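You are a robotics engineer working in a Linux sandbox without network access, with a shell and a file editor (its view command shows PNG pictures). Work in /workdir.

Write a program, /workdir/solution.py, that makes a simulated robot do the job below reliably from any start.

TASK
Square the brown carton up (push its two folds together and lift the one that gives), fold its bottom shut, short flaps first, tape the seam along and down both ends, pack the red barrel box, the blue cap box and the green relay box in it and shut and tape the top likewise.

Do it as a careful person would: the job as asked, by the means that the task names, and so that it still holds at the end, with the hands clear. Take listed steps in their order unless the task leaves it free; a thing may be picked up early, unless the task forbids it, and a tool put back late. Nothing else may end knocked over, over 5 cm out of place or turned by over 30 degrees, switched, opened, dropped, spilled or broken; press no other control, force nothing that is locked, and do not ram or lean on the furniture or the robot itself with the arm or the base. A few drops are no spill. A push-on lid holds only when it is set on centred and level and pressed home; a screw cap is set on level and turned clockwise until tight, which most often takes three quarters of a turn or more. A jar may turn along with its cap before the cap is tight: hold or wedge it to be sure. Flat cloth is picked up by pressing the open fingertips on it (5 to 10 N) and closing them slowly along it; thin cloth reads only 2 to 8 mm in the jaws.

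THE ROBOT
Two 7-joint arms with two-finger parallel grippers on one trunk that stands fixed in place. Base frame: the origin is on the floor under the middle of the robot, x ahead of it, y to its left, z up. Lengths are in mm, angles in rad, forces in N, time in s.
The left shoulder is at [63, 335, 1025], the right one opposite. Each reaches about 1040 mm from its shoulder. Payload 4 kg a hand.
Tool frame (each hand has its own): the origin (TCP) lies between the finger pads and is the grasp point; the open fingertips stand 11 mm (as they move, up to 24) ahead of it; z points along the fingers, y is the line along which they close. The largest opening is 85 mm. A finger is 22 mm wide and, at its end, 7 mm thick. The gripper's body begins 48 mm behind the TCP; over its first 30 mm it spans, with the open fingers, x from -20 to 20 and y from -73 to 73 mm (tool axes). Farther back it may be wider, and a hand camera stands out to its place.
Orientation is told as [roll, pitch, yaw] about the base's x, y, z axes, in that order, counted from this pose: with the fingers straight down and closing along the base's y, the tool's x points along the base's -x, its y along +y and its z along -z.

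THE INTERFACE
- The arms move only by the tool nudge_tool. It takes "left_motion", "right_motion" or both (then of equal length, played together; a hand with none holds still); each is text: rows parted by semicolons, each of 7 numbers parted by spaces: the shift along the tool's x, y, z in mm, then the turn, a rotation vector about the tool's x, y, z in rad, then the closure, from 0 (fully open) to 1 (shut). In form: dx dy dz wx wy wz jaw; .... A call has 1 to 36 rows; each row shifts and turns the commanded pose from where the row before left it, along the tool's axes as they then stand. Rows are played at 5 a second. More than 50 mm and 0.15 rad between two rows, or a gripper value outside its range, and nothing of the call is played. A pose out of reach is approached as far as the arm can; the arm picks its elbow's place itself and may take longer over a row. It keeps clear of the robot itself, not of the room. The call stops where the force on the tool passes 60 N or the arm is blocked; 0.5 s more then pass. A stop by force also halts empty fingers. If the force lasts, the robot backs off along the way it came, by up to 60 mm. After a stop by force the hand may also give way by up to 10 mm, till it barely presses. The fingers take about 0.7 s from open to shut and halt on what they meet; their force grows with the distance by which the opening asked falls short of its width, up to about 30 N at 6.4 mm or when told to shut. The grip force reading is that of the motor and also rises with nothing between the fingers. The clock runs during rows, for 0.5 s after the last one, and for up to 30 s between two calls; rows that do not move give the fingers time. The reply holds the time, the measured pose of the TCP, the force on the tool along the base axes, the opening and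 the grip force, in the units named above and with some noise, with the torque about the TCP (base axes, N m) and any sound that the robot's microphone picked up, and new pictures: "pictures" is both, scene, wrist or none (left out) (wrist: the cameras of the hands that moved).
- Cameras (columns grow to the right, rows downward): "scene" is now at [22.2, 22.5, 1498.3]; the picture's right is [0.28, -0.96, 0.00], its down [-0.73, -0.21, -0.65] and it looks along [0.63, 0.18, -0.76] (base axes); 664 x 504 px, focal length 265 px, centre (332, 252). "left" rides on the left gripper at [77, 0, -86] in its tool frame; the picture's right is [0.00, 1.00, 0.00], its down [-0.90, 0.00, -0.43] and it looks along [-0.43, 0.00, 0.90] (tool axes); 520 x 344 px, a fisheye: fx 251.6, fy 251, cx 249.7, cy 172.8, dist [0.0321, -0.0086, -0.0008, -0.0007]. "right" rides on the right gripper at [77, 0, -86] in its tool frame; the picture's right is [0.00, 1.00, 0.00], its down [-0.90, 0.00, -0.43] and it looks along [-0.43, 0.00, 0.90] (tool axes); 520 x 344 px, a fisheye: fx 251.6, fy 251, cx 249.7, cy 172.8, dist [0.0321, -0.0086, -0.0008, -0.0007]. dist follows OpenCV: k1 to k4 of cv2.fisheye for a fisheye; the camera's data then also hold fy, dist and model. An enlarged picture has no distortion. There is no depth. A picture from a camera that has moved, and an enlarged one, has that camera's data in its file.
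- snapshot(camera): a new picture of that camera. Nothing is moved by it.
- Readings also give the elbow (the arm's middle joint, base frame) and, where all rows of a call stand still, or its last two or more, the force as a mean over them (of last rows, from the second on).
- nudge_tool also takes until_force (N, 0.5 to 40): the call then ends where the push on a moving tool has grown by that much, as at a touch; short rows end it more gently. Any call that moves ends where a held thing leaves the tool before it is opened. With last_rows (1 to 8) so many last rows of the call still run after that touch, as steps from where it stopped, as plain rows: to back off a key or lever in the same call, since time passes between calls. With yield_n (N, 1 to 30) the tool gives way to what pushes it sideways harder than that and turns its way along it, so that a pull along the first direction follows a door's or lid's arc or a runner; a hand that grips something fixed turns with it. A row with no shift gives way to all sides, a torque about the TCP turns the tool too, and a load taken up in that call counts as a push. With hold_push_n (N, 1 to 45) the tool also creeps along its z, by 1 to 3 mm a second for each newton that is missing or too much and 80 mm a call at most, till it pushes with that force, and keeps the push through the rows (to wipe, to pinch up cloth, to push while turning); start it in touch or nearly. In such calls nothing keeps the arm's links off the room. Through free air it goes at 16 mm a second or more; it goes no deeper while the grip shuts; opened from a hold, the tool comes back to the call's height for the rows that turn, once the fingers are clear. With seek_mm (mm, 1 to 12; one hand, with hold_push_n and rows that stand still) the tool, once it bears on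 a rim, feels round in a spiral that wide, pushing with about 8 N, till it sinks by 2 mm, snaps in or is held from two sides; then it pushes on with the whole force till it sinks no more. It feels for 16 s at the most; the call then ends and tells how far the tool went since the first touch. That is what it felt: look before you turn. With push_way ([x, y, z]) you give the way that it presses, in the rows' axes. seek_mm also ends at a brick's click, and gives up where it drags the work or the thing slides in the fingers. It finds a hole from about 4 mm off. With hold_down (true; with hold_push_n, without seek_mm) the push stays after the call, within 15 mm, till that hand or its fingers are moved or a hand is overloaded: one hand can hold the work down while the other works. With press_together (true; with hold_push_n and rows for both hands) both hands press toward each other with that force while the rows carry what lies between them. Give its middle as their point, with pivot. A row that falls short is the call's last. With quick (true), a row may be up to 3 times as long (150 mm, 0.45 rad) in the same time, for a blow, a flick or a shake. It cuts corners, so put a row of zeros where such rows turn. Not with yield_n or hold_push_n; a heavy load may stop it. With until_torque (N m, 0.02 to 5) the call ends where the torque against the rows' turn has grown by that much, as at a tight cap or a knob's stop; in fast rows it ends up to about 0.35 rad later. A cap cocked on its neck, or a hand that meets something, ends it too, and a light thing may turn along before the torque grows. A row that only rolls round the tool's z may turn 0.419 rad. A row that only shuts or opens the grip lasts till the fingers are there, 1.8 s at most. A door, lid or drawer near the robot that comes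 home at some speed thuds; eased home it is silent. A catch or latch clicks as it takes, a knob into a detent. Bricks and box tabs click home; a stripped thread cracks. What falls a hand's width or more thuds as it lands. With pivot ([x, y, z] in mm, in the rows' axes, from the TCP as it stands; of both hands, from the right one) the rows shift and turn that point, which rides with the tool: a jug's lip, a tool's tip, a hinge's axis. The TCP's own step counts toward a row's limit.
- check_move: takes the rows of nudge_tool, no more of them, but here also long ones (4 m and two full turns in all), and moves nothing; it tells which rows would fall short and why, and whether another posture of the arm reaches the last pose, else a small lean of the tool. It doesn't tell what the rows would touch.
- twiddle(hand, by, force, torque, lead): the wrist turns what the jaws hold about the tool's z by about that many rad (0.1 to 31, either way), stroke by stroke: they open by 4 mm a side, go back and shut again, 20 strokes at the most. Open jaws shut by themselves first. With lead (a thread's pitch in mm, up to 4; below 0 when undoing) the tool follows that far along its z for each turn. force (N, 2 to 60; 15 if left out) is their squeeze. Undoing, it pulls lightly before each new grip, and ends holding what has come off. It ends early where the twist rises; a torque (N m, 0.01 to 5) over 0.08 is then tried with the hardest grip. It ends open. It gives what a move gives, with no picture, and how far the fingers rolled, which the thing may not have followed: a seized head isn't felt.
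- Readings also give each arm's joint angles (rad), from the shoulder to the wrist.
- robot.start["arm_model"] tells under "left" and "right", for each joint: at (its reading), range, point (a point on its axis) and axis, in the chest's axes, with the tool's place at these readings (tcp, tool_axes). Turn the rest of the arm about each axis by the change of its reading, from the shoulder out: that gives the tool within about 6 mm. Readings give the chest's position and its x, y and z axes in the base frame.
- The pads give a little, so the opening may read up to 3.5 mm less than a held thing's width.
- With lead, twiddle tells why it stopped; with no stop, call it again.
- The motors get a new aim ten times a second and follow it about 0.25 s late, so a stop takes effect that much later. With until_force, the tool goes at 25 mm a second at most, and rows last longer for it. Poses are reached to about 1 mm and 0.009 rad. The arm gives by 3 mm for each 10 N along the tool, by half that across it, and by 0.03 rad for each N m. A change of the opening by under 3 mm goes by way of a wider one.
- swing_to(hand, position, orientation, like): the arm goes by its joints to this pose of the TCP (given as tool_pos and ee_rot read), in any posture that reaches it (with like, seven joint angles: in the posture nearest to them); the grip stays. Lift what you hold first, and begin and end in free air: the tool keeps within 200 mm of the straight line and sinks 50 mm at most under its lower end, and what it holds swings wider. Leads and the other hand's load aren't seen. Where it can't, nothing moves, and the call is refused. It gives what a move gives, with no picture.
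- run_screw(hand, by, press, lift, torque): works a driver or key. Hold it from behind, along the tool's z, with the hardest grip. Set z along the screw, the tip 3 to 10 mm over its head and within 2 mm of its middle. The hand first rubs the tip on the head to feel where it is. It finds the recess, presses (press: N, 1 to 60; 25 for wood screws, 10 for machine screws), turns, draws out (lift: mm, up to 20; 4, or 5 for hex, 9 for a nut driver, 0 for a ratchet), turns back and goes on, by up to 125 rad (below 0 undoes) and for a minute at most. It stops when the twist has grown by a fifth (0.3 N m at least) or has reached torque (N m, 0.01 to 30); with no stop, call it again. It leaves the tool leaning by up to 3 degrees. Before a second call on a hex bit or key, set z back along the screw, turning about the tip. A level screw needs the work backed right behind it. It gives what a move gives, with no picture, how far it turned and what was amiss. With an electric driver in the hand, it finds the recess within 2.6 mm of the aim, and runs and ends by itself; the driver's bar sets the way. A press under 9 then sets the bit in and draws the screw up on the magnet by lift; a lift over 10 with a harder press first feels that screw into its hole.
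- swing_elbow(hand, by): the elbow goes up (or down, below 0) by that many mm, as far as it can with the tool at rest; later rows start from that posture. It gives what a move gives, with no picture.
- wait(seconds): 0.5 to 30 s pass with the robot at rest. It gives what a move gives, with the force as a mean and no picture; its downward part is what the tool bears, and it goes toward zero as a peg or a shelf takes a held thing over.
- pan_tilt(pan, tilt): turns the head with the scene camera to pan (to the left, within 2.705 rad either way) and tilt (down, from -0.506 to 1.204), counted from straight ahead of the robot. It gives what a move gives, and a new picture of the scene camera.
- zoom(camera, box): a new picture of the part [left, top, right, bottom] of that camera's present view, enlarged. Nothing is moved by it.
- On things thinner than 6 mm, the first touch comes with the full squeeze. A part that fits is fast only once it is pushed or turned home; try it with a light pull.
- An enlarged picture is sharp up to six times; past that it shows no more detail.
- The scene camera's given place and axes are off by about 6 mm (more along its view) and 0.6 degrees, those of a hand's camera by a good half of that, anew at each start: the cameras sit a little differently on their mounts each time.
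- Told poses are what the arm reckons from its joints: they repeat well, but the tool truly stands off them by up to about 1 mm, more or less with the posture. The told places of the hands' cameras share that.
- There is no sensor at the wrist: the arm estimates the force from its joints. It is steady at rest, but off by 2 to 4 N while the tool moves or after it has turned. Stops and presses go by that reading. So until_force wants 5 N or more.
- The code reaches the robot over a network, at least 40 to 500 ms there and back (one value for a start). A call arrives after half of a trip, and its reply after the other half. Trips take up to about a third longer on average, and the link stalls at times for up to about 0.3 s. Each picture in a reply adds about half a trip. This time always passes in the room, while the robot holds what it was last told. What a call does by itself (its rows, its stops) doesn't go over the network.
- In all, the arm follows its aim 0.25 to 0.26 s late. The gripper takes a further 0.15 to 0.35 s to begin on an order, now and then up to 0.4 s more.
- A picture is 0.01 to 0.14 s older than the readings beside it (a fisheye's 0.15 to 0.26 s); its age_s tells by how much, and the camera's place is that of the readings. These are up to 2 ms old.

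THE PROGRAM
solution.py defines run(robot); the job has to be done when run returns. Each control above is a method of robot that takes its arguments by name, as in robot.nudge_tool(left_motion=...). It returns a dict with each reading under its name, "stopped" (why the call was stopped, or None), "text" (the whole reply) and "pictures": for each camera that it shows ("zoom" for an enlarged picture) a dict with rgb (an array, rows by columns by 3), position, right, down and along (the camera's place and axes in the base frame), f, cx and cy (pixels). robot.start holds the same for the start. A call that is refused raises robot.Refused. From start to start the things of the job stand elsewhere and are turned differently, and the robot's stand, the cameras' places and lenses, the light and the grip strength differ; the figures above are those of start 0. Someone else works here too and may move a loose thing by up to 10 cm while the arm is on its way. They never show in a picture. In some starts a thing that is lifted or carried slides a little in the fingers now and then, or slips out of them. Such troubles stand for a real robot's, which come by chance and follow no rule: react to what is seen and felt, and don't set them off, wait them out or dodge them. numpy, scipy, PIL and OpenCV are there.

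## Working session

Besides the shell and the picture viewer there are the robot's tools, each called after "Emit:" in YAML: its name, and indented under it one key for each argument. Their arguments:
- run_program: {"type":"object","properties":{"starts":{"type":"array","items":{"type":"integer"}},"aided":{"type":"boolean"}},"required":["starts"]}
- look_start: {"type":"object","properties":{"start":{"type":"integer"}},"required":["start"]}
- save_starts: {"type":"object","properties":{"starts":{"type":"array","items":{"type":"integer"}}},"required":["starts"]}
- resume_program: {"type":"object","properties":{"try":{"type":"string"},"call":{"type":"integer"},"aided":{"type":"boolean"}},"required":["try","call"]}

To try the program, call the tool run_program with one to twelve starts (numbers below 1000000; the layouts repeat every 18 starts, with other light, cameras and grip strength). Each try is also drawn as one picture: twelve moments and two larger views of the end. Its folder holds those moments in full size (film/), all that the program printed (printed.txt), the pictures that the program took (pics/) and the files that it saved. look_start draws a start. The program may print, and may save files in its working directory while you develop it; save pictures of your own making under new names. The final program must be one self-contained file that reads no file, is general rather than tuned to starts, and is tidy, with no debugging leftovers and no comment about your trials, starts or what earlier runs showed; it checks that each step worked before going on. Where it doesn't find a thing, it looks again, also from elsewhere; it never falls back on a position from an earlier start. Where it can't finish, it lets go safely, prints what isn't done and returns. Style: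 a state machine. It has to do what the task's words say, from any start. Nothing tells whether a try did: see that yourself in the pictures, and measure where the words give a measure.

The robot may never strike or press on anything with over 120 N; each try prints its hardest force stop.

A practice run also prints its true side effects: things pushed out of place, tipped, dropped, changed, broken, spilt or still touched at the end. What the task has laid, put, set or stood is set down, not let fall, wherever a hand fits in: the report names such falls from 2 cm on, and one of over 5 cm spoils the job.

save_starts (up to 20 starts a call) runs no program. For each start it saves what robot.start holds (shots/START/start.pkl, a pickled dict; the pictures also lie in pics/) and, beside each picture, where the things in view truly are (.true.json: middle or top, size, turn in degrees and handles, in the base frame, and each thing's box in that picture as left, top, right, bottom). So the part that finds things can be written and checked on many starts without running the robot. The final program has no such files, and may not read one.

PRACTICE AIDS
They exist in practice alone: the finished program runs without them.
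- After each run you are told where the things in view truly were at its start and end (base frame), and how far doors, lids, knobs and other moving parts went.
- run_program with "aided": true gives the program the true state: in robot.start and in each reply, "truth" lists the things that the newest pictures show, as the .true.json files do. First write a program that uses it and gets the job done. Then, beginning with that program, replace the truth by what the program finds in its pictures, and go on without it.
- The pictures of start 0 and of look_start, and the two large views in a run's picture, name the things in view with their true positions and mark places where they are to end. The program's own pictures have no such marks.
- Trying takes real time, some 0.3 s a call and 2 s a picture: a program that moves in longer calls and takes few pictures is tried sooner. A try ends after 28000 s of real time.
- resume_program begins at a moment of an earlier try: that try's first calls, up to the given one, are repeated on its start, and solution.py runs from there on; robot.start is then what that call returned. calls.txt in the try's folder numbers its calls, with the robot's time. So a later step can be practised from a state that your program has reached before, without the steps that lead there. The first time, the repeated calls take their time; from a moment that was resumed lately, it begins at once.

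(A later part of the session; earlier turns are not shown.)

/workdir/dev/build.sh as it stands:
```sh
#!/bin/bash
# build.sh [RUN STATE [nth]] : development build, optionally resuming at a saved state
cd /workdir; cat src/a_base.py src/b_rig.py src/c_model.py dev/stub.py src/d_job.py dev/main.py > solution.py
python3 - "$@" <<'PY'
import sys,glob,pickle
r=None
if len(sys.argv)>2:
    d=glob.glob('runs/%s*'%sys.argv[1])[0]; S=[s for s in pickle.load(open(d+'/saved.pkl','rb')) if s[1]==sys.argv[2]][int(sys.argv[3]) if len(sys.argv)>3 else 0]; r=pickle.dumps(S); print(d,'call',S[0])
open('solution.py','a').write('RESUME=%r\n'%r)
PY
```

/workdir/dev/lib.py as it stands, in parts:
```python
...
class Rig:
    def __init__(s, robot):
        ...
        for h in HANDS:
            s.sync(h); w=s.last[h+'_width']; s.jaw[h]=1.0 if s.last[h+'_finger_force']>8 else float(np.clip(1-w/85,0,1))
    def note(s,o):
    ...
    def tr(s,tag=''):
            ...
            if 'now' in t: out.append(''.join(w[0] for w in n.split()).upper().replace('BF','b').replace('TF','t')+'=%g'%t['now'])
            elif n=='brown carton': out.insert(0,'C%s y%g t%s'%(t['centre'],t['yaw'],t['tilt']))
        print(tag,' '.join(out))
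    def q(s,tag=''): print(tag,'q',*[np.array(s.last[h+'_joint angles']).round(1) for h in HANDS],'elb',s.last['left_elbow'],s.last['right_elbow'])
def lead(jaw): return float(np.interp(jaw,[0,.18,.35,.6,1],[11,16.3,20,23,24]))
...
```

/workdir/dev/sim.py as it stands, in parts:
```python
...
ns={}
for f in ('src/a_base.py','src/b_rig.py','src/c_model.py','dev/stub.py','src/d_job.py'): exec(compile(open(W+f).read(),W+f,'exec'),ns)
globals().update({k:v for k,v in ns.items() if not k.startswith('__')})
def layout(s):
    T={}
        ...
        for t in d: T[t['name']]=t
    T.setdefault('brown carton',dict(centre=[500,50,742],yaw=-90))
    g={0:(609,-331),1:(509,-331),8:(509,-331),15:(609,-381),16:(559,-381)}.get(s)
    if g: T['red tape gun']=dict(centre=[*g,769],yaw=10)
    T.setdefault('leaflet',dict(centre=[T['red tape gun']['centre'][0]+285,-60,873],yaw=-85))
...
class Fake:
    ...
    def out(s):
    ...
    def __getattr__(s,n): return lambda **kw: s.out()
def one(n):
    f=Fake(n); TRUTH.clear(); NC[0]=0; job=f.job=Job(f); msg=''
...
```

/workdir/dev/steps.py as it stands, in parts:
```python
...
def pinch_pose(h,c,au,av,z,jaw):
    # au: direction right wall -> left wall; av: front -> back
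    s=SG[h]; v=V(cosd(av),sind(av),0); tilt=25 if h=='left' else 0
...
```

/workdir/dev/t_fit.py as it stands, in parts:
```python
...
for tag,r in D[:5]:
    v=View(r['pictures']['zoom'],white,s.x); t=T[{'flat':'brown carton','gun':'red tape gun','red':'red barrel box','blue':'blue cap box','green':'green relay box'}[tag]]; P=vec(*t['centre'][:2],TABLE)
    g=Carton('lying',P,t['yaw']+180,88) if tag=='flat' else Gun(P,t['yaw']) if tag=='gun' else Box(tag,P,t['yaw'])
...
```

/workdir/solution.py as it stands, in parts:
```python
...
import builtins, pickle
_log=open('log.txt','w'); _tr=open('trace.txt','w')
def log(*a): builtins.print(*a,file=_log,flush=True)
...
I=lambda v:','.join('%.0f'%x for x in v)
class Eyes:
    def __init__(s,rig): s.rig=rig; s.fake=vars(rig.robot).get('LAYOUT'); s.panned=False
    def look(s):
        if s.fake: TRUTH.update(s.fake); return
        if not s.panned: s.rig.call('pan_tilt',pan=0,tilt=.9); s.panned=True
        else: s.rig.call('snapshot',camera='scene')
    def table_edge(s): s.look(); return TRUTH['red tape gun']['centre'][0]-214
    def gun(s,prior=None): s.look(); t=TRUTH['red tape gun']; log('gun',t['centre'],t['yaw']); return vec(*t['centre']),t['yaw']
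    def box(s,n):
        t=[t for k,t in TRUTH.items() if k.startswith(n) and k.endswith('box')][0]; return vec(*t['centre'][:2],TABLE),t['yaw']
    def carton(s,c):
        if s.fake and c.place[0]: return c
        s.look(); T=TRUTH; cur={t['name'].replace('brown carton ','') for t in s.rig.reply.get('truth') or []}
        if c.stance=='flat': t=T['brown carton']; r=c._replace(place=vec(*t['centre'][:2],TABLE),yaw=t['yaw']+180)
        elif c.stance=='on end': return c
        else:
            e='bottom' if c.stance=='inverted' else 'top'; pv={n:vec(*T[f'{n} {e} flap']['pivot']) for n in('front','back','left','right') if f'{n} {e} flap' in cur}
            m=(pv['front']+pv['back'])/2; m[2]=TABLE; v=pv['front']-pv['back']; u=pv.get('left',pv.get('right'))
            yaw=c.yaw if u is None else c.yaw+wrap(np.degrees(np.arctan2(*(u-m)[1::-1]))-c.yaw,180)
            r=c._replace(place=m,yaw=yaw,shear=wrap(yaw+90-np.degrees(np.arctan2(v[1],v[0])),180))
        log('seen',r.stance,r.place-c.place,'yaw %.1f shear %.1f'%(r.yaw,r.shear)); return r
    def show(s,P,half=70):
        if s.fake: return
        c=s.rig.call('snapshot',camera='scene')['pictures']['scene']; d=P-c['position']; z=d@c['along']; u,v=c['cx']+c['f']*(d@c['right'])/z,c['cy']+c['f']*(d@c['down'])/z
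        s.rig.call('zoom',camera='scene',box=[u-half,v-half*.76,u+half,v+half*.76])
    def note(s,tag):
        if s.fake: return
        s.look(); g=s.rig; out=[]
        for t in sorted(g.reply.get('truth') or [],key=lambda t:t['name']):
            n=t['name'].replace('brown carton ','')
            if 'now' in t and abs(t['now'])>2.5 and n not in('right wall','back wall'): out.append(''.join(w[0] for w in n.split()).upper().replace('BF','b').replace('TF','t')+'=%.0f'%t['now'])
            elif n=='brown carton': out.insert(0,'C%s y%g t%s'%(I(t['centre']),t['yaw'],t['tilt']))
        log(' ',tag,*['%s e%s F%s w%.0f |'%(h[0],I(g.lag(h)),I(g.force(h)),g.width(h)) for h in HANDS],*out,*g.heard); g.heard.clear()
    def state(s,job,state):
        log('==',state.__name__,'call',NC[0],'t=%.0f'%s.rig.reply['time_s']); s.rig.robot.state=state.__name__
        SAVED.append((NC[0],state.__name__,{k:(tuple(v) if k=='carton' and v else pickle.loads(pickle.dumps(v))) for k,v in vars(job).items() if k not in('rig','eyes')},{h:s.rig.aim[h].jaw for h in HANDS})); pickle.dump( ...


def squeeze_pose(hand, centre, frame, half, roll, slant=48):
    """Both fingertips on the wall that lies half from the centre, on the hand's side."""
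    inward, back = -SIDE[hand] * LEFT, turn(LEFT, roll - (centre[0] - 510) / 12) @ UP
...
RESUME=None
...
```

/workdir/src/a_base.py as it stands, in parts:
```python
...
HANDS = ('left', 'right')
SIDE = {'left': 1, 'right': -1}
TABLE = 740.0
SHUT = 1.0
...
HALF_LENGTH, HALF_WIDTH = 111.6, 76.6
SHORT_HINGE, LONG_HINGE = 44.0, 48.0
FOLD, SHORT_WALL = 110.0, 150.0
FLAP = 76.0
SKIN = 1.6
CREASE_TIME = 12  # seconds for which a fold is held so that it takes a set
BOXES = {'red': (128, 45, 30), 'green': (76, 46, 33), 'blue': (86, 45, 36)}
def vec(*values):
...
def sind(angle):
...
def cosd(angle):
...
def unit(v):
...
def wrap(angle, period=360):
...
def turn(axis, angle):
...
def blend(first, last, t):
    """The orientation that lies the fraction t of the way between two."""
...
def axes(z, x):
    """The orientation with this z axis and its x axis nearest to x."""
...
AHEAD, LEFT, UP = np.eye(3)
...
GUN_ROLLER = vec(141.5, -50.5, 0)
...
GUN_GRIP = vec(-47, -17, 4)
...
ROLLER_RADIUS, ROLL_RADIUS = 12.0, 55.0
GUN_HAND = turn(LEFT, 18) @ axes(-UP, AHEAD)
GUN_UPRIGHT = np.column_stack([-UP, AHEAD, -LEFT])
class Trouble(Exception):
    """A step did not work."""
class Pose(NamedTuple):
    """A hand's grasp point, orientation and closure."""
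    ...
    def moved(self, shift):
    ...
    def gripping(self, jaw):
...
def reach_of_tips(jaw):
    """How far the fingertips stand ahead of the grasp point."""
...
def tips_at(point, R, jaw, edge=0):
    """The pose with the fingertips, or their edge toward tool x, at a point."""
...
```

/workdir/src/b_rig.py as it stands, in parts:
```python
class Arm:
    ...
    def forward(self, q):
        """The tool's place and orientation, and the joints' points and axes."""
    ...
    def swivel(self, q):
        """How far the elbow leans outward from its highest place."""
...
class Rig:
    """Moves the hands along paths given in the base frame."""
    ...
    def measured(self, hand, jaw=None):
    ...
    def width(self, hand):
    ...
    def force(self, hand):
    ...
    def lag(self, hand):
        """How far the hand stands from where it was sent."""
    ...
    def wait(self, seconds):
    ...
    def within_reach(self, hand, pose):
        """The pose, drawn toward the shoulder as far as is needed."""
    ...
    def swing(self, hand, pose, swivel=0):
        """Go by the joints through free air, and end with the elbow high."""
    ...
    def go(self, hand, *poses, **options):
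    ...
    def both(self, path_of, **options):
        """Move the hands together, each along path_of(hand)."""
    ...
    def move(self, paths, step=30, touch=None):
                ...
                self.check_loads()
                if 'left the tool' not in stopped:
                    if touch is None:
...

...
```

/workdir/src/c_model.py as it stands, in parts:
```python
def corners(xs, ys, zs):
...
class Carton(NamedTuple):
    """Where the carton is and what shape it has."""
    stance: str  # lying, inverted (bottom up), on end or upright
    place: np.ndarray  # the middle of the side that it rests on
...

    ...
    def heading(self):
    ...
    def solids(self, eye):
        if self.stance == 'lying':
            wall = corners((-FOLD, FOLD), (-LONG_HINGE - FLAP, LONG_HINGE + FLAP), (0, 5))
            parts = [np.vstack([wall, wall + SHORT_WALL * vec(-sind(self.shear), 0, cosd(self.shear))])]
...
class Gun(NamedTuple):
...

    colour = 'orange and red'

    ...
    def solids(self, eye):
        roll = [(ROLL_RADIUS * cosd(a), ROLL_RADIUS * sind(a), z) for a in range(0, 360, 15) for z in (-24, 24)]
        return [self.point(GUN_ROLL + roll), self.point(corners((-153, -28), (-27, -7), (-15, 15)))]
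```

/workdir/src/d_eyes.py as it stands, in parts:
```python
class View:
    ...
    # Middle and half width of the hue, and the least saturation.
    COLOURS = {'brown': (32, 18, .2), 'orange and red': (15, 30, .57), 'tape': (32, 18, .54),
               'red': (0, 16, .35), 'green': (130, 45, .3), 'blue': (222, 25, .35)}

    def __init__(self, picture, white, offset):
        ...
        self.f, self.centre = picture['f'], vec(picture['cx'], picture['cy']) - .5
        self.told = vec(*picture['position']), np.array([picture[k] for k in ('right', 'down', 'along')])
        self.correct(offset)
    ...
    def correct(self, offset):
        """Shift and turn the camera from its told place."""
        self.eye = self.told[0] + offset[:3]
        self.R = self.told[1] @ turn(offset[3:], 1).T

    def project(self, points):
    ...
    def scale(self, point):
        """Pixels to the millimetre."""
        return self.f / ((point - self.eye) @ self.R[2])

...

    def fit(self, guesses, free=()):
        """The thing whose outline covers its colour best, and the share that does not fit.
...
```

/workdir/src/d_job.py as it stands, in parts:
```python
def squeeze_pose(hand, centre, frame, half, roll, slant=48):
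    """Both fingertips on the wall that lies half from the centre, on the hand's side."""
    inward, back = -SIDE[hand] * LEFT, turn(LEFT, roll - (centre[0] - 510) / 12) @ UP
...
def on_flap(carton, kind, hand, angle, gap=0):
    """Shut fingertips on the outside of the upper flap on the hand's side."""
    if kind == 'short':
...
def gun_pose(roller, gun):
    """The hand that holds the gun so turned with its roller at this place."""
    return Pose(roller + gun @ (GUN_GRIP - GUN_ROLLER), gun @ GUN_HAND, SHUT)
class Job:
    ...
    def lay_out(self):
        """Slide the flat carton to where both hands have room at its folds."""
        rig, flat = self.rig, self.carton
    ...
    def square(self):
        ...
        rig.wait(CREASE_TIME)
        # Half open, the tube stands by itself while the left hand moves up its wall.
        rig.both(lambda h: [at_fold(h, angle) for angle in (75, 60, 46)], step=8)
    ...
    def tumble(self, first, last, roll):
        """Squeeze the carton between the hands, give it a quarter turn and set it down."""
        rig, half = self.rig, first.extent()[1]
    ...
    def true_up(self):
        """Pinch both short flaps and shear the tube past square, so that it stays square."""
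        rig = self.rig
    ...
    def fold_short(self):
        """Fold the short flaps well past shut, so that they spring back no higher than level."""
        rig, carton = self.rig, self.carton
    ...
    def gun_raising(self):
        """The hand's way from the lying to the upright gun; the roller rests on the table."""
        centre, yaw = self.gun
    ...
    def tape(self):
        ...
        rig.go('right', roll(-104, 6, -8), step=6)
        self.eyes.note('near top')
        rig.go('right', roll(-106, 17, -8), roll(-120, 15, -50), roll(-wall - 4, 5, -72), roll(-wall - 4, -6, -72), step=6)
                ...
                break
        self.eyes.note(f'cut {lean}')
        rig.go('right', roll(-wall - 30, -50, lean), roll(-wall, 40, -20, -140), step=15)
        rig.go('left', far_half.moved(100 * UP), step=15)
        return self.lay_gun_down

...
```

View /workdir/pics/m.png

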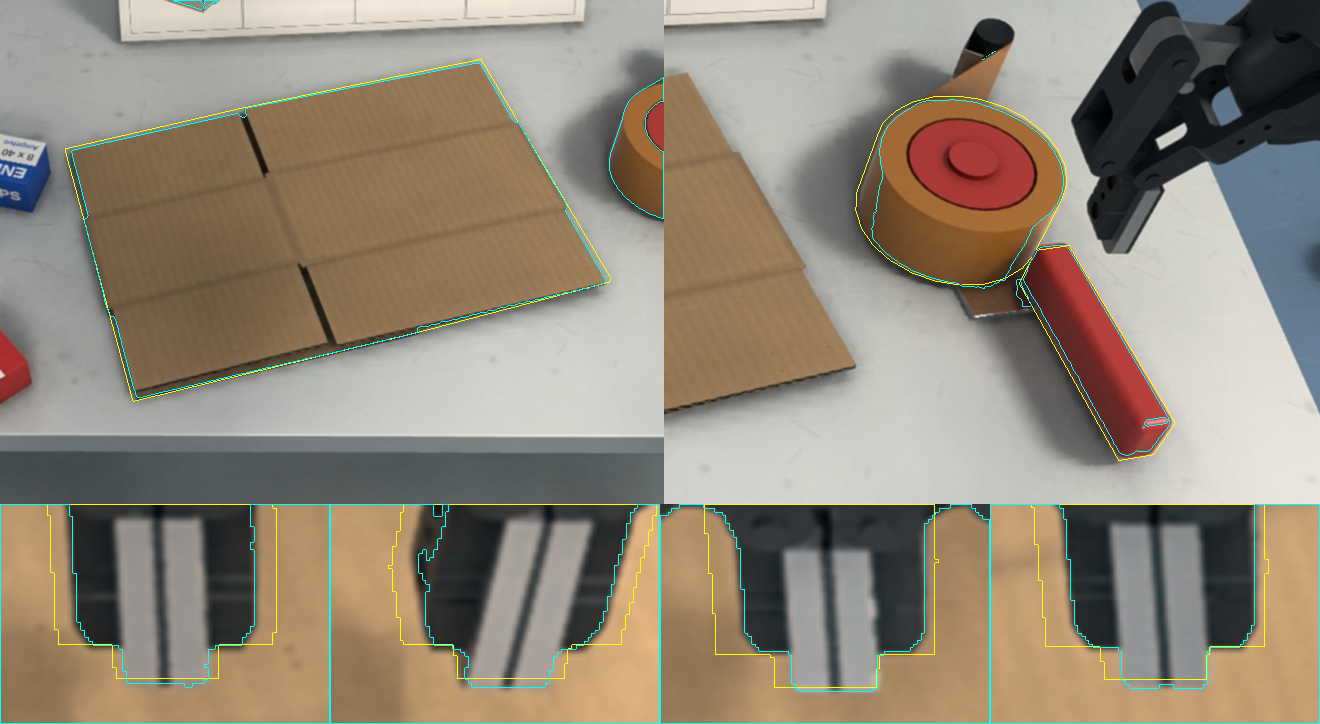

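```bash
cd /workdir && python3 - <<'E'
p='src/d_eyes.py'; s=open(p).read()
s=s.replace("(15, 30, .57)","(15, 30, .53)").replace("(222, 25, .35)","(222, 25, .55)")
s=s.replace("""        self.eye = self.told[0] + offset[:3]
        self.R = self.told[1] @ turn(offset[3:], 1).T
""","""        position, R = self.told
        self.eye, self.R = position + offset[:3] @ R, turn(offset[3:], 1) @ R
""")
s=s.replace("    def fit(self, guesses, free=()):",'''    def centred(self, thing, pixel):
        """The thing, slid over the table until it shows around a pixel."""
        middle = np.mean([solid.mean(axis=0) for solid in thing.solids(self.eye)], axis=0)
        return thing._replace(place=thing.place + self.lift(pixel, middle[2]) - middle)

    def fit(self, guesses, free=()):''')
s+='''

class Eyes:
    """Finds things on the table with the scene camera."""

    HEAD = ((0, .9), (.45, .95), (-.45, .95))
    WORST_FIT = .22
    # The fingers, body and camera of a hand, in the tool's axes.
    HAND = (corners((-15, 15), (-58, 58), (-30, 27)), corners((-26, 26), (-77, 77), (-100, -20)),
            corners((-62, 62), (-47, 47), (-135, -60)), corners((30, 105), (-40, 40), (-135, -72)))

    def __init__(self, rig):
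        self.rig = rig
        self.offset = np.zeros(6)  # of the camera on its mount
        self.scene = self.white = None
        self.known = {}

    def turn_head(self, pan, tilt):
        picture = self.rig.call('pan_tilt', pan=pan, tilt=tilt)['pictures']['scene']
        level = picture['rgb'].min(axis=2)
        self.white = np.median(picture['rgb'][level >= np.percentile(level, 85)], axis=0)
        self.scene = picture

    def zoom(self, points, margin):
        """An enlarged view of these points and so many millimetres around them."""
        scene = View(self.scene, self.white, self.offset)
        size, pixels = vec(*scene.clear.shape[::-1]), scene.project(points)
        low, high = pixels.min(axis=0), pixels.max(axis=0)
        half = size / 2 * np.clip(max((high - low + 2 * margin * scene.scale(points[0])) / size), 1 / 6, 1)
        middle = np.clip((low + high) / 2, half, size - half)
        reply = self.rig.call('zoom', camera='scene', box=np.r_[middle - half, middle + half].tolist())
        return View(reply['pictures']['zoom'], self.white, self.offset)

    def screened(self, view, thing):
        """The view, less the arms and the large things that may hide this one."""
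        solids = [solid for other in self.known.values() if other.colour != thing.colour
                  for solid in other.solids(view.eye)]
        hidden = cv2.dilate(view.draw(solids), disc(2))
        for hand, arm in self.rig.arms.items():
            p, R, joints, _ = arm.forward(self.rig.joints(hand))
            hidden |= view.draw([p + part @ R.T for part in self.HAND])
            chain = [joints[1], joints[3], joints[5], p - 150 * R[:, 2]]
            for point in np.vstack(np.linspace(chain[:-1], chain[1:], 12)):
                cv2.circle(hidden, np.int32(view.project(point)).tolist(), round(56 * view.scale(point)), 1, -1)
        view.clear = 1 - hidden
        return view

    def measure(self, guesses, free=()):
        """The best fit near the guesses, and how poor it is."""
        points = np.vstack([solid for guess in guesses for solid in guess.solids(vec(*self.scene['position']))])
        return self.screened(self.zoom(points, 35), guesses[0]).fit(guesses, free)

    def search(self, guesses, free):
        """The best fit anywhere on the table, turned any way, and how poor it is."""
        view = self.screened(View(self.scene, self.white, self.offset), guesses[0])
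        mask = cv2.morphologyEx(view.mask(guesses[0].colour), cv2.MORPH_CLOSE, disc(5))
        _, _, stats, middles = cv2.connectedComponentsWithStats(mask)
        patches = [middles[k] for k in 1 + np.argsort(-stats[1:, cv2.CC_STAT_AREA])
                   if np.all(np.abs(view.lift(middles[k], TABLE + 30)[:2] - (550, 0)) < (400, 620))]
        turns = range(-75, 91, 15) if isinstance(guesses[0], Carton) else range(-165, 181, 15)
        fits = [view.fit([view.centred(guess._replace(yaw=guess.yaw + angle), patch)
                          for guess in guesses for angle in turns], free) for patch in patches[:3]]
        return self.measure([min(fits, key=lambda fit: fit[1])[0]], free) if fits else (None, 1)

    def find(self, *guesses, free=()):
        """Look for a thing where it should be, then all over the table from several sides."""
        thing, misfit = self.measure(guesses, free)
        for head in self.HEAD:
            if misfit < self.WORST_FIT * (.6 if head == self.HEAD[0] else 1):
                break
            self.turn_head(*head)
            thing, misfit = min((thing, misfit), self.search(guesses, free), key=lambda fit: fit[1])
            if head != self.HEAD[0]:
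                self.turn_head(*self.HEAD[0])
        if misfit >= self.WORST_FIT:
            raise Trouble(f'the {guesses[0].colour} {type(guesses[0]).__name__.lower()} is not to be seen')
        if not isinstance(thing, Box):
            self.known[thing.colour] = thing
        return thing

    def confirm(self, thing):
        """Make sure that nobody has moved a thing while the hands came near."""
        seen, misfit = self.measure([thing])
        if misfit > self.WORST_FIT or np.linalg.norm(seen.place - thing.place) > 6 or abs(seen.yaw - thing.yaw) > 6:
            raise Trouble(f'the {type(thing).__name__.lower()} has moved')

    def table_edge(self):
        """How far ahead the table begins: the sharpest step from dark to bright."""
        view, xs = View(self.scene, self.white, self.offset), np.arange(200., 600.)
        grid = corners(xs, np.arange(-400, 401, 10), (TABLE,)).reshape(len(xs), -1, 3)
        level = np.log(view.sample(view.rgb, grid).max(axis=2) + .05)
        return xs[4 + np.argmax(np.median(level[8:] - level[:-8], axis=1))]

    def sight_tips(self, hand):
        """A view of the shut fingertips against the carton, their place and their pixel."""
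        pose = self.rig.measured(hand)
        tip = pose.p + reach_of_tips(SHUT) * pose.R[:, 2]
        view = self.zoom(tip[None], 60)
        pixel, scale = view.project(tip), view.scale(tip)
        fingers = corners((-10.5, 10.5), (-6, 6), (-40, -1)), corners((-7, 7), (-12.5, 12.5), (-60, -5))
        low, high = np.int32(pixel - vec(22, 16) * scale), np.int32(pixel + vec(22, 16) * scale)
        pattern = view.draw([tip + part @ pose.R.T for part in fingers])[low[1]:high[1], low[0]:high[0]]
        error, _, found, _ = cv2.minMaxLoc(cv2.matchTemplate(1 - view.mask('brown'), pattern, cv2.TM_SQDIFF))
        if error < .1 * pattern.size and np.linalg.norm(found - low) < 45 * scale:
            return view, tip, pixel + found - low
        return None

    def calibrate(self, sightings):
        """Find how the camera sits on its mount from where it shows the fingertips."""
        if len(sightings) < 4:
            raise Trouble('the fingertips are not to be seen')

        def residuals(offset):
            errors = [offset / (6, 6, 9, .6, .6, .6)]
            for view, tip, pixel in sightings:
                view.correct(offset)
                errors.append((view.project(tip) - pixel) / view.scale(tip) / .7)
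            return np.concatenate(errors)

        self.offset = least_squares(residuals, self.offset, loss='soft_l1', f_scale=2).x
'''
s=s.replace("return self.f / ((point - self.eye) @ self.R[2])","return self.f / max((point - self.eye) @ self.R[2], 50)")
open(p,'w').write(s)
p='src/c_model.py'; s=open(p).read()
s=s.replace("corners((-153, -28), (-27, -7), (-15, 15))","corners((-151, -30), (-26, -8), (-13, 13))")
s=s.replace("corners((-FOLD, FOLD), (-LONG_HINGE - FLAP, LONG_HINGE + FLAP), (0, 5))","corners((1 - FOLD, FOLD - 1), (1 - LONG_HINGE - FLAP, LONG_HINGE + FLAP - 1), (1, 6))")
open(p,'w').write(s)
E
git init -q . 2>/dev/null; mv src/d_job.py dev/old_job.py
cat > src/e_job.py <<'E'


def squeeze_pose(hand, centre, frame, half, roll, slant=48):
    """Both fingertips on the wall that lies half from the centre, on the hand's side."""
    inward, back = -SIDE[hand] * LEFT, turn(LEFT, roll - (centre[0] - 510) / 9) @ UP
    R = frame @ axes(inward * cosd(slant) - back * sind(slant), -back)
    return tips_at(centre - frame @ inward * half, R, .18, edge=-1)


def on_flap(carton, kind, hand, angle, gap=0):
    """Shut fingertips on the outside of the upper flap on the hand's side."""
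    if kind == 'short':
        hinge, lean, radius = vec(HALF_LENGTH, 0, SHORT_HINGE), .06, 48
    else:
        hinge = vec(0, HALF_WIDTH, LONG_HINGE)
        lean, radius = np.interp(angle, (0, 60), (.2, .58)), np.interp(angle, (45, 90), (57, 45))
    inward = -unit(hinge * (1, 1, 0))
    R = axes(inward * lean - UP, -inward)
    along, normal = UP * cosd(angle) + inward * sind(angle), UP * sind(angle) - inward * cosd(angle)
    tip = hinge + radius * along + (SKIN + 11 * abs(normal @ R[:, 0]) + gap) * normal
    mirror = turn(UP, 0 if hand == 'left' else 180)
    return tips_at(carton.point(*mirror @ tip), carton.frame() @ mirror @ R, SHUT)


def gun_pose(roller, gun):
    """The hand that holds the gun so turned with its roller at this place."""
    return Pose(roller + gun @ (GUN_GRIP - GUN_ROLLER), gun @ GUN_HAND, SHUT)


class Job:
    """The state machine: each state does one step, checks it and names the next."""

    def __init__(self, robot):
        self.rig = Rig(robot)
        self.eyes = Eyes(self.rig)
        self.carton = self.gun = self.turning_spot = self.taping_spot = None
        self.packed = []

    def run(self, state):
        failures = 0
        while state and failures < 3:
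            try:
                self.eyes.state(self, state)
                state = state()
                failures = 0
            except (Trouble, self.rig.robot.Refused) as trouble:
                print(f'{state.__name__}: {trouble}')
                failures += 1
                if state.__name__ in ('tape', 'lay_gun_down'):
                    return

    def park(self, *hands):
        """Take the hands up and out of the camera's view."""
        rig = self.rig
        for hand in hands or HANDS:
            aim, home = rig.aim[hand], Pose(vec(430, 350 * SIDE[hand], TABLE + 350), axes(-UP, AHEAD), .5)
            if aim.p[2] < TABLE + 220:
                rig.go(hand, rig.within_reach(hand, aim.moved(UP * (TABLE + 240 - aim.p[2]))))
            if np.linalg.norm(aim.p - home.p) > 10:
                rig.swing(hand, home)

    def look(self, *free):
        """Find the carton anew, with the hands out of the way."""
        self.park()
        self.carton = self.eyes.find(self.carton, free=free)
        return self.carton

    def hover(self, pose_of):
        """Bring both hands over the carton, and see that it is still there."""
        for hand in HANDS:
            self.rig.swing(hand, pose_of(hand).moved(60 * UP))
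        self.rig.both(lambda h: [self.rig.within_reach(h, pose_of(h))])
        self.eyes.confirm(self.carton)

    def survey(self):
        """Find the carton and the gun, calibrate the camera and choose where to work."""
        rig, eyes = self.rig, self.eyes
        self.park()
        eyes.turn_head(*eyes.HEAD[0])
        self.carton = Carton('lying', vec(550, 0, TABLE), 90, shear=88)
        flat, sightings = self.look(), []
        for across, height in ((-50, 60), (55, 60), (-45, 260)):
            for hand in HANDS:
                behind = flat.place + flat.frame() @ vec(120 * SIDE[hand] - 75, across, 0)
                ray = eyes.scene['position'] - behind
                rig.swing(hand, tips_at(behind + ray * height / ray[2], axes(-UP, AHEAD), SHUT))
            sightings += filter(None, map(eyes.sight_tips, HANDS))
        eyes.calibrate(sightings)
        self.park()
        self.gun = eyes.find(Gun(vec(550, -400, TABLE), 0))
        front, right = eyes.table_edge() + 128, self.gun.place[1]
        self.turning_spot = vec(max(front, 508), right + 378, TABLE)
        self.taping_spot = vec(front, max(right + 285, -85), TABLE)
        return self.lay_out

    def lay_out(self):
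        """Slide the flat carton to where both hands have room at its folds."""
        rig, flat = self.rig, self.look()
        goal = flat._replace(place=self.turning_spot, yaw=90)
        if np.linalg.norm(flat.place - goal.place) < 10 and abs(flat.yaw - goal.yaw) < 3:
            return self.square

        def pose(hand, t, height):
            carton = flat.toward(goal, t)
            tip = carton.place + carton.frame() @ vec(150 * SIDE[hand] - 75, 0, height - SIDE[hand])
            return tips_at(tip, carton.frame() @ axes(-UP, SIDE[hand] * AHEAD), .35)

        self.hover(lambda h: pose(h, 0, 50))
        rig.both(lambda h: [pose(h, 0, 4)], step=6)
        rig.both(lambda h: [pose(h, t, 4) for t in np.linspace(0, 1, 6)], step=12)
        return self.lay_out

    def square(self):
        """Push the folds together, lift the one that gives, and stand the tube bottom up."""
        rig, flat = self.rig, self.look('shear')
        place, frame, opened = flat.place, turn(UP, flat.heading()), 90 - flat.shear
        opened = opened if opened > 10 else 2

        def at_fold(hand, angle, push=0):
            if hand == 'right':
                tip = vec(-12, push - FOLD - SHORT_WALL * cosd(angle) - 2 * SKIN * sind(angle),
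                          SHORT_WALL * sind(angle) - 4.2 - np.clip(angle - 40, 0, 22))
                return tips_at(place + frame @ tip, frame @ axes(-UP, -LEFT), .35, edge=-1)
            lean = np.interp(angle, (45, 60, 75, 88), (0, 5, 15, 28))
            tip = vec(0, FOLD + 2 * SKIN * sind(angle) - push, 1 + 22 * sind(lean))
            return tips_at(place + frame @ tip, frame @ turn(AHEAD, -lean) @ axes(-UP, LEFT), .35, edge=-1)

        def at_wall(hand, height, gap, *slope):
            return squeeze_pose(hand, place + (HALF_WIDTH + height) * UP, frame, HALF_LENGTH + SKIN + gap, *slope)

        def at_left_wall(angle, gap=1):
            return at_wall('left', -48, 0, -45).moved(frame @ turn(AHEAD, 90 - angle) @ vec(0, gap, 48))

        self.hover(lambda h: at_fold(h, opened, -10).moved(50 * UP))
        rig.both(lambda h: [at_fold(h, opened, -10)], step=12)
        if opened == 2:
            rig.both(lambda h: [at_fold(h, 2, 20).moved(-1.5 * UP)], step=5)
        arc = ((6, 20), (12, 16), (20, 10), (30, 5), (45, 2), (60, 0), (75, 0), (88, 0))
        rig.both(lambda h: [at_fold(h, *point) for point in arc if point[0] > opened], step=8)
        if self.eyes.measure([flat._replace(shear=2)])[1] > self.eyes.WORST_FIT:
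            rig.both(lambda h: [at_fold(h, angle, -5) for angle, _ in arc[::-1]], step=8)
            raise Trouble('the carton has not opened')
        rig.wait(CREASE_TIME)
        # Half open, the tube stands by itself while the left hand moves up its wall.
        rig.both(lambda h: [at_fold(h, angle) for angle in (75, 60, 46)], step=8)
        rig.go('left', at_fold('left', 46, -8).moved(15 * UP), at_fold('left', 46, -8).moved(170 * UP))
        rig.swing('left', at_left_wall(46, 30).moved(130 * UP))
        rig.go('left', at_left_wall(46, 30), at_left_wall(46), step=12)
        angles = (53, 60, 68, 75, 82, 88)
        rig.move({'left': [at_left_wall(a) for a in angles], 'right': [at_fold('right', a) for a in angles]}, step=8)
        rig.go('right', at_wall('right', 35, 1, 12, 70), at_wall('right', 10, 1, 0), at_wall('right', 0, 0, -45), step=10)
        self.tumble(flat, Carton('inverted', self.turning_spot, 90, shear=25), -45)
        return self.true_up

    def tumble(self, first, last, roll):
        """Squeeze the carton between the hands, give it a quarter turn and set it down."""
        rig, half = self.rig, first.extent()[1]

        def pose(hand, t, lift, gap):
            frame = turn(UP, first.heading() * (1 - t))
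            height = first.extent() @ vec(sind(90 * t), 0, cosd(90 * t))
            centre = first.place + (last.place - first.place) * t + UP * (height + lift)
            return squeeze_pose(hand, centre, frame, half + gap, roll * (1 - 2 * t))

        rig.both(lambda h: [pose(h, 0, 0, -6)], step=5)
        if rig.lag('left')[1] - rig.lag('right')[1] < 5:
            raise Trouble('the carton is not between the hands')
        rig.both(lambda h: [pose(h, t, 12, -6) for t in np.linspace(0, 1, 16)], step=15)
        self.eyes.note('turned')
        self.carton = last
        rig.both(lambda h: [pose(h, 1, -2, -6)], step=3)
        rig.both(lambda h: [pose(h, 1, 0, 25)], step=5)
        rig.both(lambda h: [squeeze_pose(h, last.place + 230 * UP, np.eye(3), half + 60, 0)])

    def true_up(self):
        """Pinch both short flaps and shear the tube past square, so that it stays square."""
        rig, seen = self.rig, self.look('shear')
        goal = Carton('inverted', self.turning_spot, 90)
        if abs(seen.shear) < 4 and abs(seen.yaw - goal.yaw) < 10:
            return self.fold_short
        past = goal._replace(yaw=70, shear=-46) if seen.shear > 0 else goal._replace(shear=-2 * seen.shear)

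        def pose(hand, carton, height, jaw):
            across, lean = -carton.frame() @ carton.across(), 25 if hand == 'left' else 0
            point = carton.point(SIDE[hand] * HALF_LENGTH, 0, SHORT_HINGE + 62 + height)
            return Pose(point, axes(across * sind(lean) - UP * cosd(lean), across), jaw)

        self.steer(pose, past, goal)
        return self.true_up

    def steer(self, pose, *goals):
        """Pinch a flap with each hand and lead the carton over the table through the goals."""
        rig, first = self.rig, self.carton
        self.hover(lambda h: pose(h, first, 45, .25))
        rig.both(lambda h: [pose(h, first, 0, .25)], step=15)
        rig.both(lambda h: [pose(h, first, 0, SHUT)])
        if not all(1.5 < rig.width(hand) < 9 for hand in HANDS):
            raise Trouble('a hand has missed its flap')
        for last in goals:
            rig.both(lambda h: [pose(h, first.toward(last, t), 2, SHUT) for t in np.linspace(0, 1, 13)], step=15)
            first = self.carton = last
            if last is not goals[-1]:
                rig.wait(CREASE_TIME)
        rig.both(lambda h: [pose(h, last, 0, SHUT), pose(h, last, 0, .5)])
        rig.both(lambda h: [rig.within_reach(h, pose(h, last, height, .5)) for height in (45, 90)])

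    def fold_short(self):
        """Fold the short flaps well past shut, so that they spring back no higher than level."""
        rig, carton = self.rig, self.look('shear')
        end = 130 if self.packed else 153
        self.hover(lambda h: on_flap(carton, 'short', h, 0, 20).moved(50 * UP))
        rig.both(lambda h: [on_flap(carton, 'short', h, 0, 20)])
        rig.both(lambda h: [on_flap(carton, 'short', h, a) for a in np.linspace(0, end, 14)], step=12)
        self.release_flaps('short', end)
        return self.turn_to_tape

    def release_flaps(self, kind, angle):
        """Let two folded flaps take a set, let them go, and see that they stay folded."""
        rig, carton = self.rig, self.carton
        self.eyes.note('folded')
        rig.wait(CREASE_TIME)
        rig.both(lambda h: [on_flap(carton, kind, h, a) for a in np.linspace(angle, angle / 2, 7)])
        rig.both(lambda h: [rig.aim[h].moved(80 * UP)])
        self.carton = carton._replace(**{kind: .6 * angle})
        self.park()
        if getattr(self.eyes.find(self.carton, carton, free=(kind,)), kind) < 35:
            self.carton = carton
            raise Trouble(f'the {kind} flaps are not folded')

    def turn_by_flaps(self, yaw):
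        """Turn the carton on the table by its long flaps, and bring it to the taping spot."""
        def pose(hand, carton, height, jaw):
            point = carton.point(70 * SIDE[hand], HALF_WIDTH * SIDE[hand], LONG_HINGE + 62 + height)
            return Pose(point, carton.frame() @ axes(-UP, AHEAD), jaw)

        self.steer(pose, self.look('shear')._replace(place=self.taping_spot, yaw=yaw))

    def turn_to_tape(self):
        """Turn the seam the way in which the right arm reaches both of its ends."""
        self.turn_by_flaps(((495 if self.packed else 515) - self.taping_spot[0]) / 5.8)
        return self.fold_long

    def fold_long(self):
        rig, carton = self.rig, self.look('shear')

        def pose(hand, angle, gap=0):
            return on_flap(carton, 'long', hand, angle, gap)

        self.hover(lambda h: pose(h, 0, 20).moved(50 * UP))
        rig.go('right', pose('right', 0, 20))
        if self.packed:
            # Over the boxes the short flaps take too little set, and would jam the long ones.
            # The left hand holds them down, and the carton still, until one long flap lies on them.
            tip = carton.place + carton.frame() @ vec(0, 26, FLOOR + self.packed[-1].size()[2] - 8)
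            hold = tips_at(tip, carton.frame() @ axes(-UP, LEFT), .75)
            rig.go('left', pose('left', 0, 20).moved(65 * UP), hold.moved(180 * UP), hold.moved(70 * UP))
            rig.go('left', hold, step=6)
            rig.go('right', *(pose('right', a) for a in np.linspace(0, 60, 9)), step=4)
            self.eyes.note('begun')
            rig.go('left', hold.moved(180 * UP), pose('left', 0, 20).moved(65 * UP), step=15)
            rig.go('right', *(pose('right', a, (60 - a) / 4) for a in np.linspace(60, 90, 5)), step=12)
        rig.go('left', pose('left', 0, 20))
        hands = HANDS[:1] if self.packed else HANDS
        if rig.move({h: [pose(h, a, -a / 18) for a in np.linspace(0, 90, 12)] for h in hands}, step=5, touch=28):
            raise Trouble('the long flaps jam')
        self.release_flaps('long', 90)
        return self.take_gun

    def gun_raising(self):
        """The hand's way from the lying to the upright gun; the roller rests on the table."""
        first, last = self.gun.point(GUN_ROLLER), vec(min(self.gun.place[0], 540), -265, 0)
        path = []
        for t in np.linspace(0, 1, 21):
            gun = blend(self.gun.frame(), turn(UP, -15) @ GUN_UPRIGHT, t)
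            roller = first + (last - first) * t
            roller[2] = (TABLE - 1 + 27 * gun[2, 2] + ROLLER_RADIUS * np.sqrt(1 - min(1, gun[2, 2] ** 2))
                         + 150 * max(0, t - .7) + 3 * (t == 0))
            path.append(gun_pose(roller, gun))
        return path

    def take_gun(self):
        rig = self.rig
        self.look('shear', 'long')
        self.gun = self.eyes.find(self.gun)
        path = self.gun_raising()
        grasp = path[0].gripping(.4)
        rig.swing('right', grasp.moved(140 * UP), swivel=30)
        rig.go('right', grasp.moved(60 * UP))
        self.eyes.confirm(self.gun)
        rig.go('right', grasp, step=15)
        rig.go('right', path[0])
        rig.held['right'] = 22
        rig.go('right', *path, step=12)
        return self.tape

    def tape(self):
        rig = self.rig
        carton = self.carton
        frame = carton.frame()
        wall = HALF_LENGTH + SKIN + ROLLER_RADIUS

        def top(x, y, z):
            return carton.point(x, y, LONG_HINGE + SKIN + z)

        def roll(x, z, lean, y=0):
            return gun_pose(top(x, y, z), frame @ turn(LEFT, lean) @ GUN_UPRIGHT)

        both_flaps = tips_at(top(-85, 0, -10), frame @ axes(vec(.35, 0, -1), AHEAD), .3, edge=-1)
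        far_half = tips_at(top(75, 20, -10), axes(vec(-.12, -.5, -.85), frame @ AHEAD), SHUT)
        self.eyes.confirm(carton)
        rig.swing('left', both_flaps.moved(140 * UP))
        rig.go('left', both_flaps.moved(70 * UP))
        rig.go('left', both_flaps, step=8)
        rig.go('right', roll(50, 50, 0, -170), roll(wall, 45, 10), roll(wall + 12, 10, 20), roll(wall + 5, -42, 45), step=15)
        rig.go('right', roll(wall - 8, -45, 45), step=4)
        self.eyes.note('far')
        rig.go('right', roll(wall - 13, 2, 45), step=4)
        self.eyes.note('far top')
        rig.go('right', roll(wall + 2, 0, 40), roll(wall + 2, 12, 15), roll(118, 18, 0), roll(103, 18, -8), step=6)
        rig.go('right', roll(103, 6, -8), roll(10, 6, -8), step=6)
        rig.go('right', roll(10, 11, -8))
        rig.go('left', both_flaps.moved(40 * UP), both_flaps.moved(frame @ vec(0, 90, 50)), far_half.moved(frame @ vec(-100, 70, 50)), step=15)
        rig.go('right', roll(10, 6, -8), roll(-60, 6, -8), step=6)
        rig.go('left', far_half.moved(frame @ vec(0, 40, 45)), far_half.moved(20 * UP), far_half, step=12)
        rig.go('right', roll(-104, 6, -8), step=6)
        self.eyes.note('near top')
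        rig.go('right', roll(-106, 17, -8), roll(-120, 15, -50), roll(-wall - 4, 5, -72), roll(-wall - 4, -6, -72), step=6)
        rig.go('right', roll(9 - wall, -13, -72), roll(13 - wall, -41, -72), step=4)
        self.eyes.note('near')
        rig.heard.clear()
        for lean in (-50, -45, -41, -37, -33):
            rig.go('right', roll(6 - wall, -42, lean))
            if 'snap' in rig.heard:
                break
        self.eyes.note(f'cut {lean}')
        rig.go('right', roll(-wall - 30, -42, lean), roll(-wall, 40, -20, -140), step=15)
        rig.go('left', far_half.moved(100 * UP), step=15)
        return self.lay_gun_down

    def lay_gun_down(self):
        rig, path = self.rig, self.gun_raising()[::-1]
        rig.go('right', *path, step=12)
        rig.held['right'] = None
        rig.go('right', path[-1].gripping(.4))
        self.look()
        return None if self.packed else self.turn_over

    def turn_over(self):
        """Give the carton a quarter turn toward standing on its taped bottom."""
        rig, first = self.rig, self.look()
        frame, (_, half, height) = turn(UP, first.heading()), first.extent()
        self.hover(lambda h: squeeze_pose(h, first.place + 170 * UP, frame, half + 60, 0))
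        rig.both(lambda h: [squeeze_pose(h, first.place + height * UP, frame, half + gap, 45) for gap in (45, 15)])
        self.tumble(first, Carton('on end' if first.stance == 'inverted' else 'upright', self.turning_spot, 0), 45)
        return self.turn_to_pack if self.carton.stance == 'upright' else self.turn_over

    def turn_to_pack(self):
        self.turn_by_flaps(90)
        return self.pack

    def pack(self):
        """Set the nearest box in the carton: the first on the right, the next on the left, the last between."""
        rig, carton = self.rig, self.look('shear')
        boxes = [self.eyes.find(Box(colour, vec(550, 280, TABLE), 0)) for colour in BOXES
                 if colour not in [box.colour for box in self.packed]]
        box, side = min(boxes, key=lambda box: box.place[0]), (-1, 1, 0)[len(self.packed)]
        hand = turn(LEFT, -10) @ axes(-UP, AHEAD)
        grasp = Pose(box.place + 30 * UP, turn(UP, 25 + wrap(box.yaw - 25, 180)) @ hand, .2)
        rig.swing('left', grasp.moved(140 * UP))
        rig.go('left', grasp.moved(50 * UP))
        self.eyes.confirm(box)
        rig.go('left', grasp, step=10)
        grasp = grasp.gripping(SHUT)
        rig.go('left', grasp)
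        rig.held['left'] = box.size()[1]
        frame = turn(UP, carton.yaw - 90)

        def inside(y, z, jaw):
            return Pose(carton.place + frame @ vec(0, y * side, FLOOR + 30 + z), frame @ hand, jaw)

        rig.go('left', grasp.moved(60 * UP), inside(0, 185, SHUT).moved(220 * LEFT), inside(0, 185, SHUT), step=20)
        rig.go('left', inside(30, 120, SHUT), inside(36, 8, SHUT), step=10)
        rig.go('left', inside(36, -2, SHUT), step=3)
        rig.held['left'] = None
        rig.go('left', inside(36, -1, .33))
        self.packed.append(box)
        rig.go('left', inside(36, 35, .33), inside(0, 45, .33), step=10)
        if len(self.packed) == 2:
            rig.go('left', inside(0, 45, .95))
            rig.go('left', inside(0, 4, .95), step=6)
            rig.go('left', *(inside(0, reach_of_tips(jaw) - 20, jaw) for jaw in np.linspace(.8, 0, 9)))
            rig.go('left', inside(0, 0, .33))
        rig.go('left', inside(0, 200, .33), step=20)
        return self.fold_short if len(self.packed) == len(BOXES) else self.pack
E
sed -i 's/^SKIN = 1.6/SKIN = 1.6\nFLOOR = 7.2  # the height of the shut bottom, inside/' src/a_base.py
cat > dev/stub.py <<'E'


import builtins, pickle
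_log=open('log.txt','w'); _tr=open('trace.txt','w')
def log(*a): builtins.print(*a,file=_log,flush=True)
def print(*a): log('!!',*a)
np.set_printoptions(precision=1,suppress=True,linewidth=200)
_call=Rig.call; TRUTH={}; NC=[0]; SAVED=[]; INHAND={}; LAST={}
NAMES={'red':'red barrel box','blue':'blue cap box','green':'green relay box','orange and red':'red tape gun'}
I=lambda v:','.join('%d'%round(x) for x in v)
def call(s,control,**kw):
    o=_call(s,control,**kw); NC[0]+=1
    if 'truth' in o:
        TRUTH.clear()
        for t in o['truth']: TRUTH[t['name'].replace('brown carton ','')]=t
    if 'left_elbow' in o:
        builtins.print(NC[0],control,'t%.0f'%o['time_s'],*['%s p%s q%s sw%.0f F%s w%.0f|'%(h[0],I(s.measured(h,0).p),I(s.joints(h)*100),s.arms[h].swivel(s.joints(h)),I(s.force(h)),s.width(h)) for h in HANDS],o.get('heard',''),file=_tr,flush=True)
        for h in HANDS:
            if not s.held[h]: INHAND.pop(h,None); continue
            m=s.measured(h,0); c=[(np.linalg.norm(vec(*TRUTH[n]['centre'])-m.p),n) for n in NAMES.values() if n in TRUTH]
            if h not in INHAND and c and min(c)[0]<90: INHAND[h]=[min(c)[1],np.full(3,999)]
            if h in INHAND and INHAND[h][0] in TRUTH:
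                t=TRUTH[INHAND[h][0]]; d=(GUN_HAND if h=='right' else np.eye(3))@m.R.T@(t['centre']-m.p)+(GUN_GRIP if h=='right' else 0)
                if np.linalg.norm(((d-INHAND[h][1])*(1,0,1)))>4: log('  inhand',t['name'][:9],I(d),'tilt',t.get('tilt'),'call',NC[0],'t%.0f'%o['time_s'],'w%.0f'%s.width(h),'grip',o[h+'_finger_force']); INHAND[h][1]=d
    if o.get('stopped') and (any(s.held.values()) and 'left hand' not in o['stopped'] or 'left the tool' not in o['stopped']): log('  STOP',NC[0],o['stopped'][:90])
    return o
Rig.call=call
def true(c):
    T=TRUTH
    try:
        if not isinstance(c,Carton): t=T[NAMES[c.colour]]; return c._replace(place=vec(*t['centre'][:2],TABLE),yaw=c.yaw+wrap(t['yaw']-c.yaw))
        if c.stance=='lying': t=T['brown carton']; return c._replace(place=vec(*t['centre'][:2],TABLE),yaw=t['yaw']+180)
        m=(vec(*T['brown carton']['centre'])+T['back wall']['centre'])/2; m[2]=TABLE
        if c.stance=='on end': return c._replace(place=m)
        v=vec(*T['brown carton']['centre'])-T['back wall']['centre']; yaw=c.yaw+wrap(T['brown carton']['yaw']-c.yaw,180)
        return c._replace(place=m,yaw=yaw,shear=wrap(yaw+90-np.degrees(np.arctan2(v[1],v[0])),180))
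    except KeyError: return None
_measure=Eyes.measure
def measure(s,g,free=()):
    r,m=_measure(s,g,free); t=true(r)
    log('  see',getattr(r,'stance',r.colour)[:6],I([*r.place[:2],*r[r._fields.index('yaw'):]]),'m%.2f'%m,'' if t is None else 'err '+I([*(r.place-t.place)[:2],r.yaw-t.yaw]+([r.shear-t.shear] if 'shear' in free else []))); return r,m
Eyes.measure=measure
_cal=Eyes.calibrate
def cal(s,S): _cal(s,S); log('  cal',len(S),s.offset,'edge',s.table_edge())
Eyes.calibrate=cal
def note(s,tag):
    g=s.rig; out=[]
    for n,t in sorted(TRUTH.items()):
        if 'now' in t and abs(t['now'])>2.5 and abs(t['now']-90)>2.5 and n not in('right wall','back wall'): out.append(''.join(w[0] for w in n.split()).upper().replace('BF','b').replace('TF','t')+'=%.0f'%t['now'])
        elif n=='brown carton': out.insert(0,'C%s y%g t%s'%(I(t['centre']),t['yaw'],t.get('tilt')))
    log(' ',tag,*['%s e%s F%s|'%(h[0],I(g.lag(h)),I(g.force(h))) for h in HANDS],*out,''.join(w[0] for w in g.heard[LAST.get('n',0):])); LAST['n']=len(g.heard)
def state(s,job,state):
    log('==',state.__name__,'call',NC[0],'t=%.0f'%s.rig.reply['time_s']); LAST['state']=state.__name__
    d={k:v for k,v in vars(job).items() if k not in('rig','eyes')}; e={k:v for k,v in vars(s).items() if k not in('rig','scene')}
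    with np.printoptions(precision=4,threshold=10**9): SAVED.append((NC[0],state.__name__,repr((d,e,s.rig.held,{h:s.rig.aim[h].jaw for h in HANDS}))))
    pickle.dump(SAVED,open('saved.pkl','wb'))
Eyes.note=note; Eyes.state=state
E
cat > dev/main.py <<'E'


def run(robot):
    job=Job(robot); state=job.survey
    if RESUME:
        n,name,r=pickle.loads(RESUME); NC[0]=n; d,e,job.rig.held,jaw=eval(r,dict(vars(np),**globals())); vars(job).update(d); vars(job.eyes).update(e); state=getattr(job,name); job.eyes.turn_head(0,.9)
        for h in HANDS: job.rig.aim[h]=job.rig.aim[h].gripping(jaw[h])
    job.run(state)
E
sed -i 's#src/c_model.py dev/stub.py src/d_job.py#src/c_model.py src/d_eyes.py dev/stub.py src/e_job.py#' dev/build.sh
python3 - <<'E'
p='/workdir/dev/sim.py'; s=open(p).read()
s=s.replace("'dev/stub.py','src/d_job.py'","'src/d_eyes.py','dev/stub.py','src/e_job.py'").replace("'d_job'","'e_job'")
s=s.replace("def one(n):","""class FakeEyes(Eyes):
    def turn_head(s,*a): s.scene={'position':vec(25,0,1495)}
    def sight_tips(s,h): return None
    def calibrate(s,S): pass
    def table_edge(s): return s.rig.robot.LAYOUT['red tape gun']['centre'][0]-214
    def state(s,job,state): s.rig.robot.state=state.__name__
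    def note(s,t): pass
    def __getattr__(s,n): return lambda *a,**k: FAKE[n]
    def measure(s,g,free=()):
        c=g[0]; T=s.rig.robot.LAYOUT
        if not isinstance(c,Carton): t=T.get(NAMES[c.colour]); return c._replace(place=vec(*t['centre'][:2],TABLE),yaw=t['yaw']),0
        if c.stance=='lying':
            t=T['brown carton']; n=vars(s)['n']=vars(s).get('n',0)+1
            return (c._replace(place=vec(*t['centre'][:2],TABLE),yaw=t['yaw']+180) if n<=3 else c._replace(place=s.rig.robot.job.turning_spot,yaw=90)),0
        return c,0
FAKE={}
def _p(*a): raise
ns['Eyes']=FakeEyes; ns['print']=_p; _lag=Rig.lag; Rig.lag=lambda s,h:_lag(s,h)+3*SIDE[h]*LEFT
Rig.width=lambda s,h: s.held[h] or 4 if hasattr(s,'held') else 85
def one(n):""")
open(p,'w').write(s)
E
python3 dev/sim.py
```

```text
Traceback (most recent call last):
  File "/workdir/dev/sim.py", line 89, in <module>
    for r in mp.Pool(2).imap(one,[int(a) for a in sys.argv[1:]] or range(18)): print(r,flush=True)
                                                                               ~~~~~^^^^^^^^^^^^^^
TypeError: print() got an unexpected keyword argument 'flush'
```

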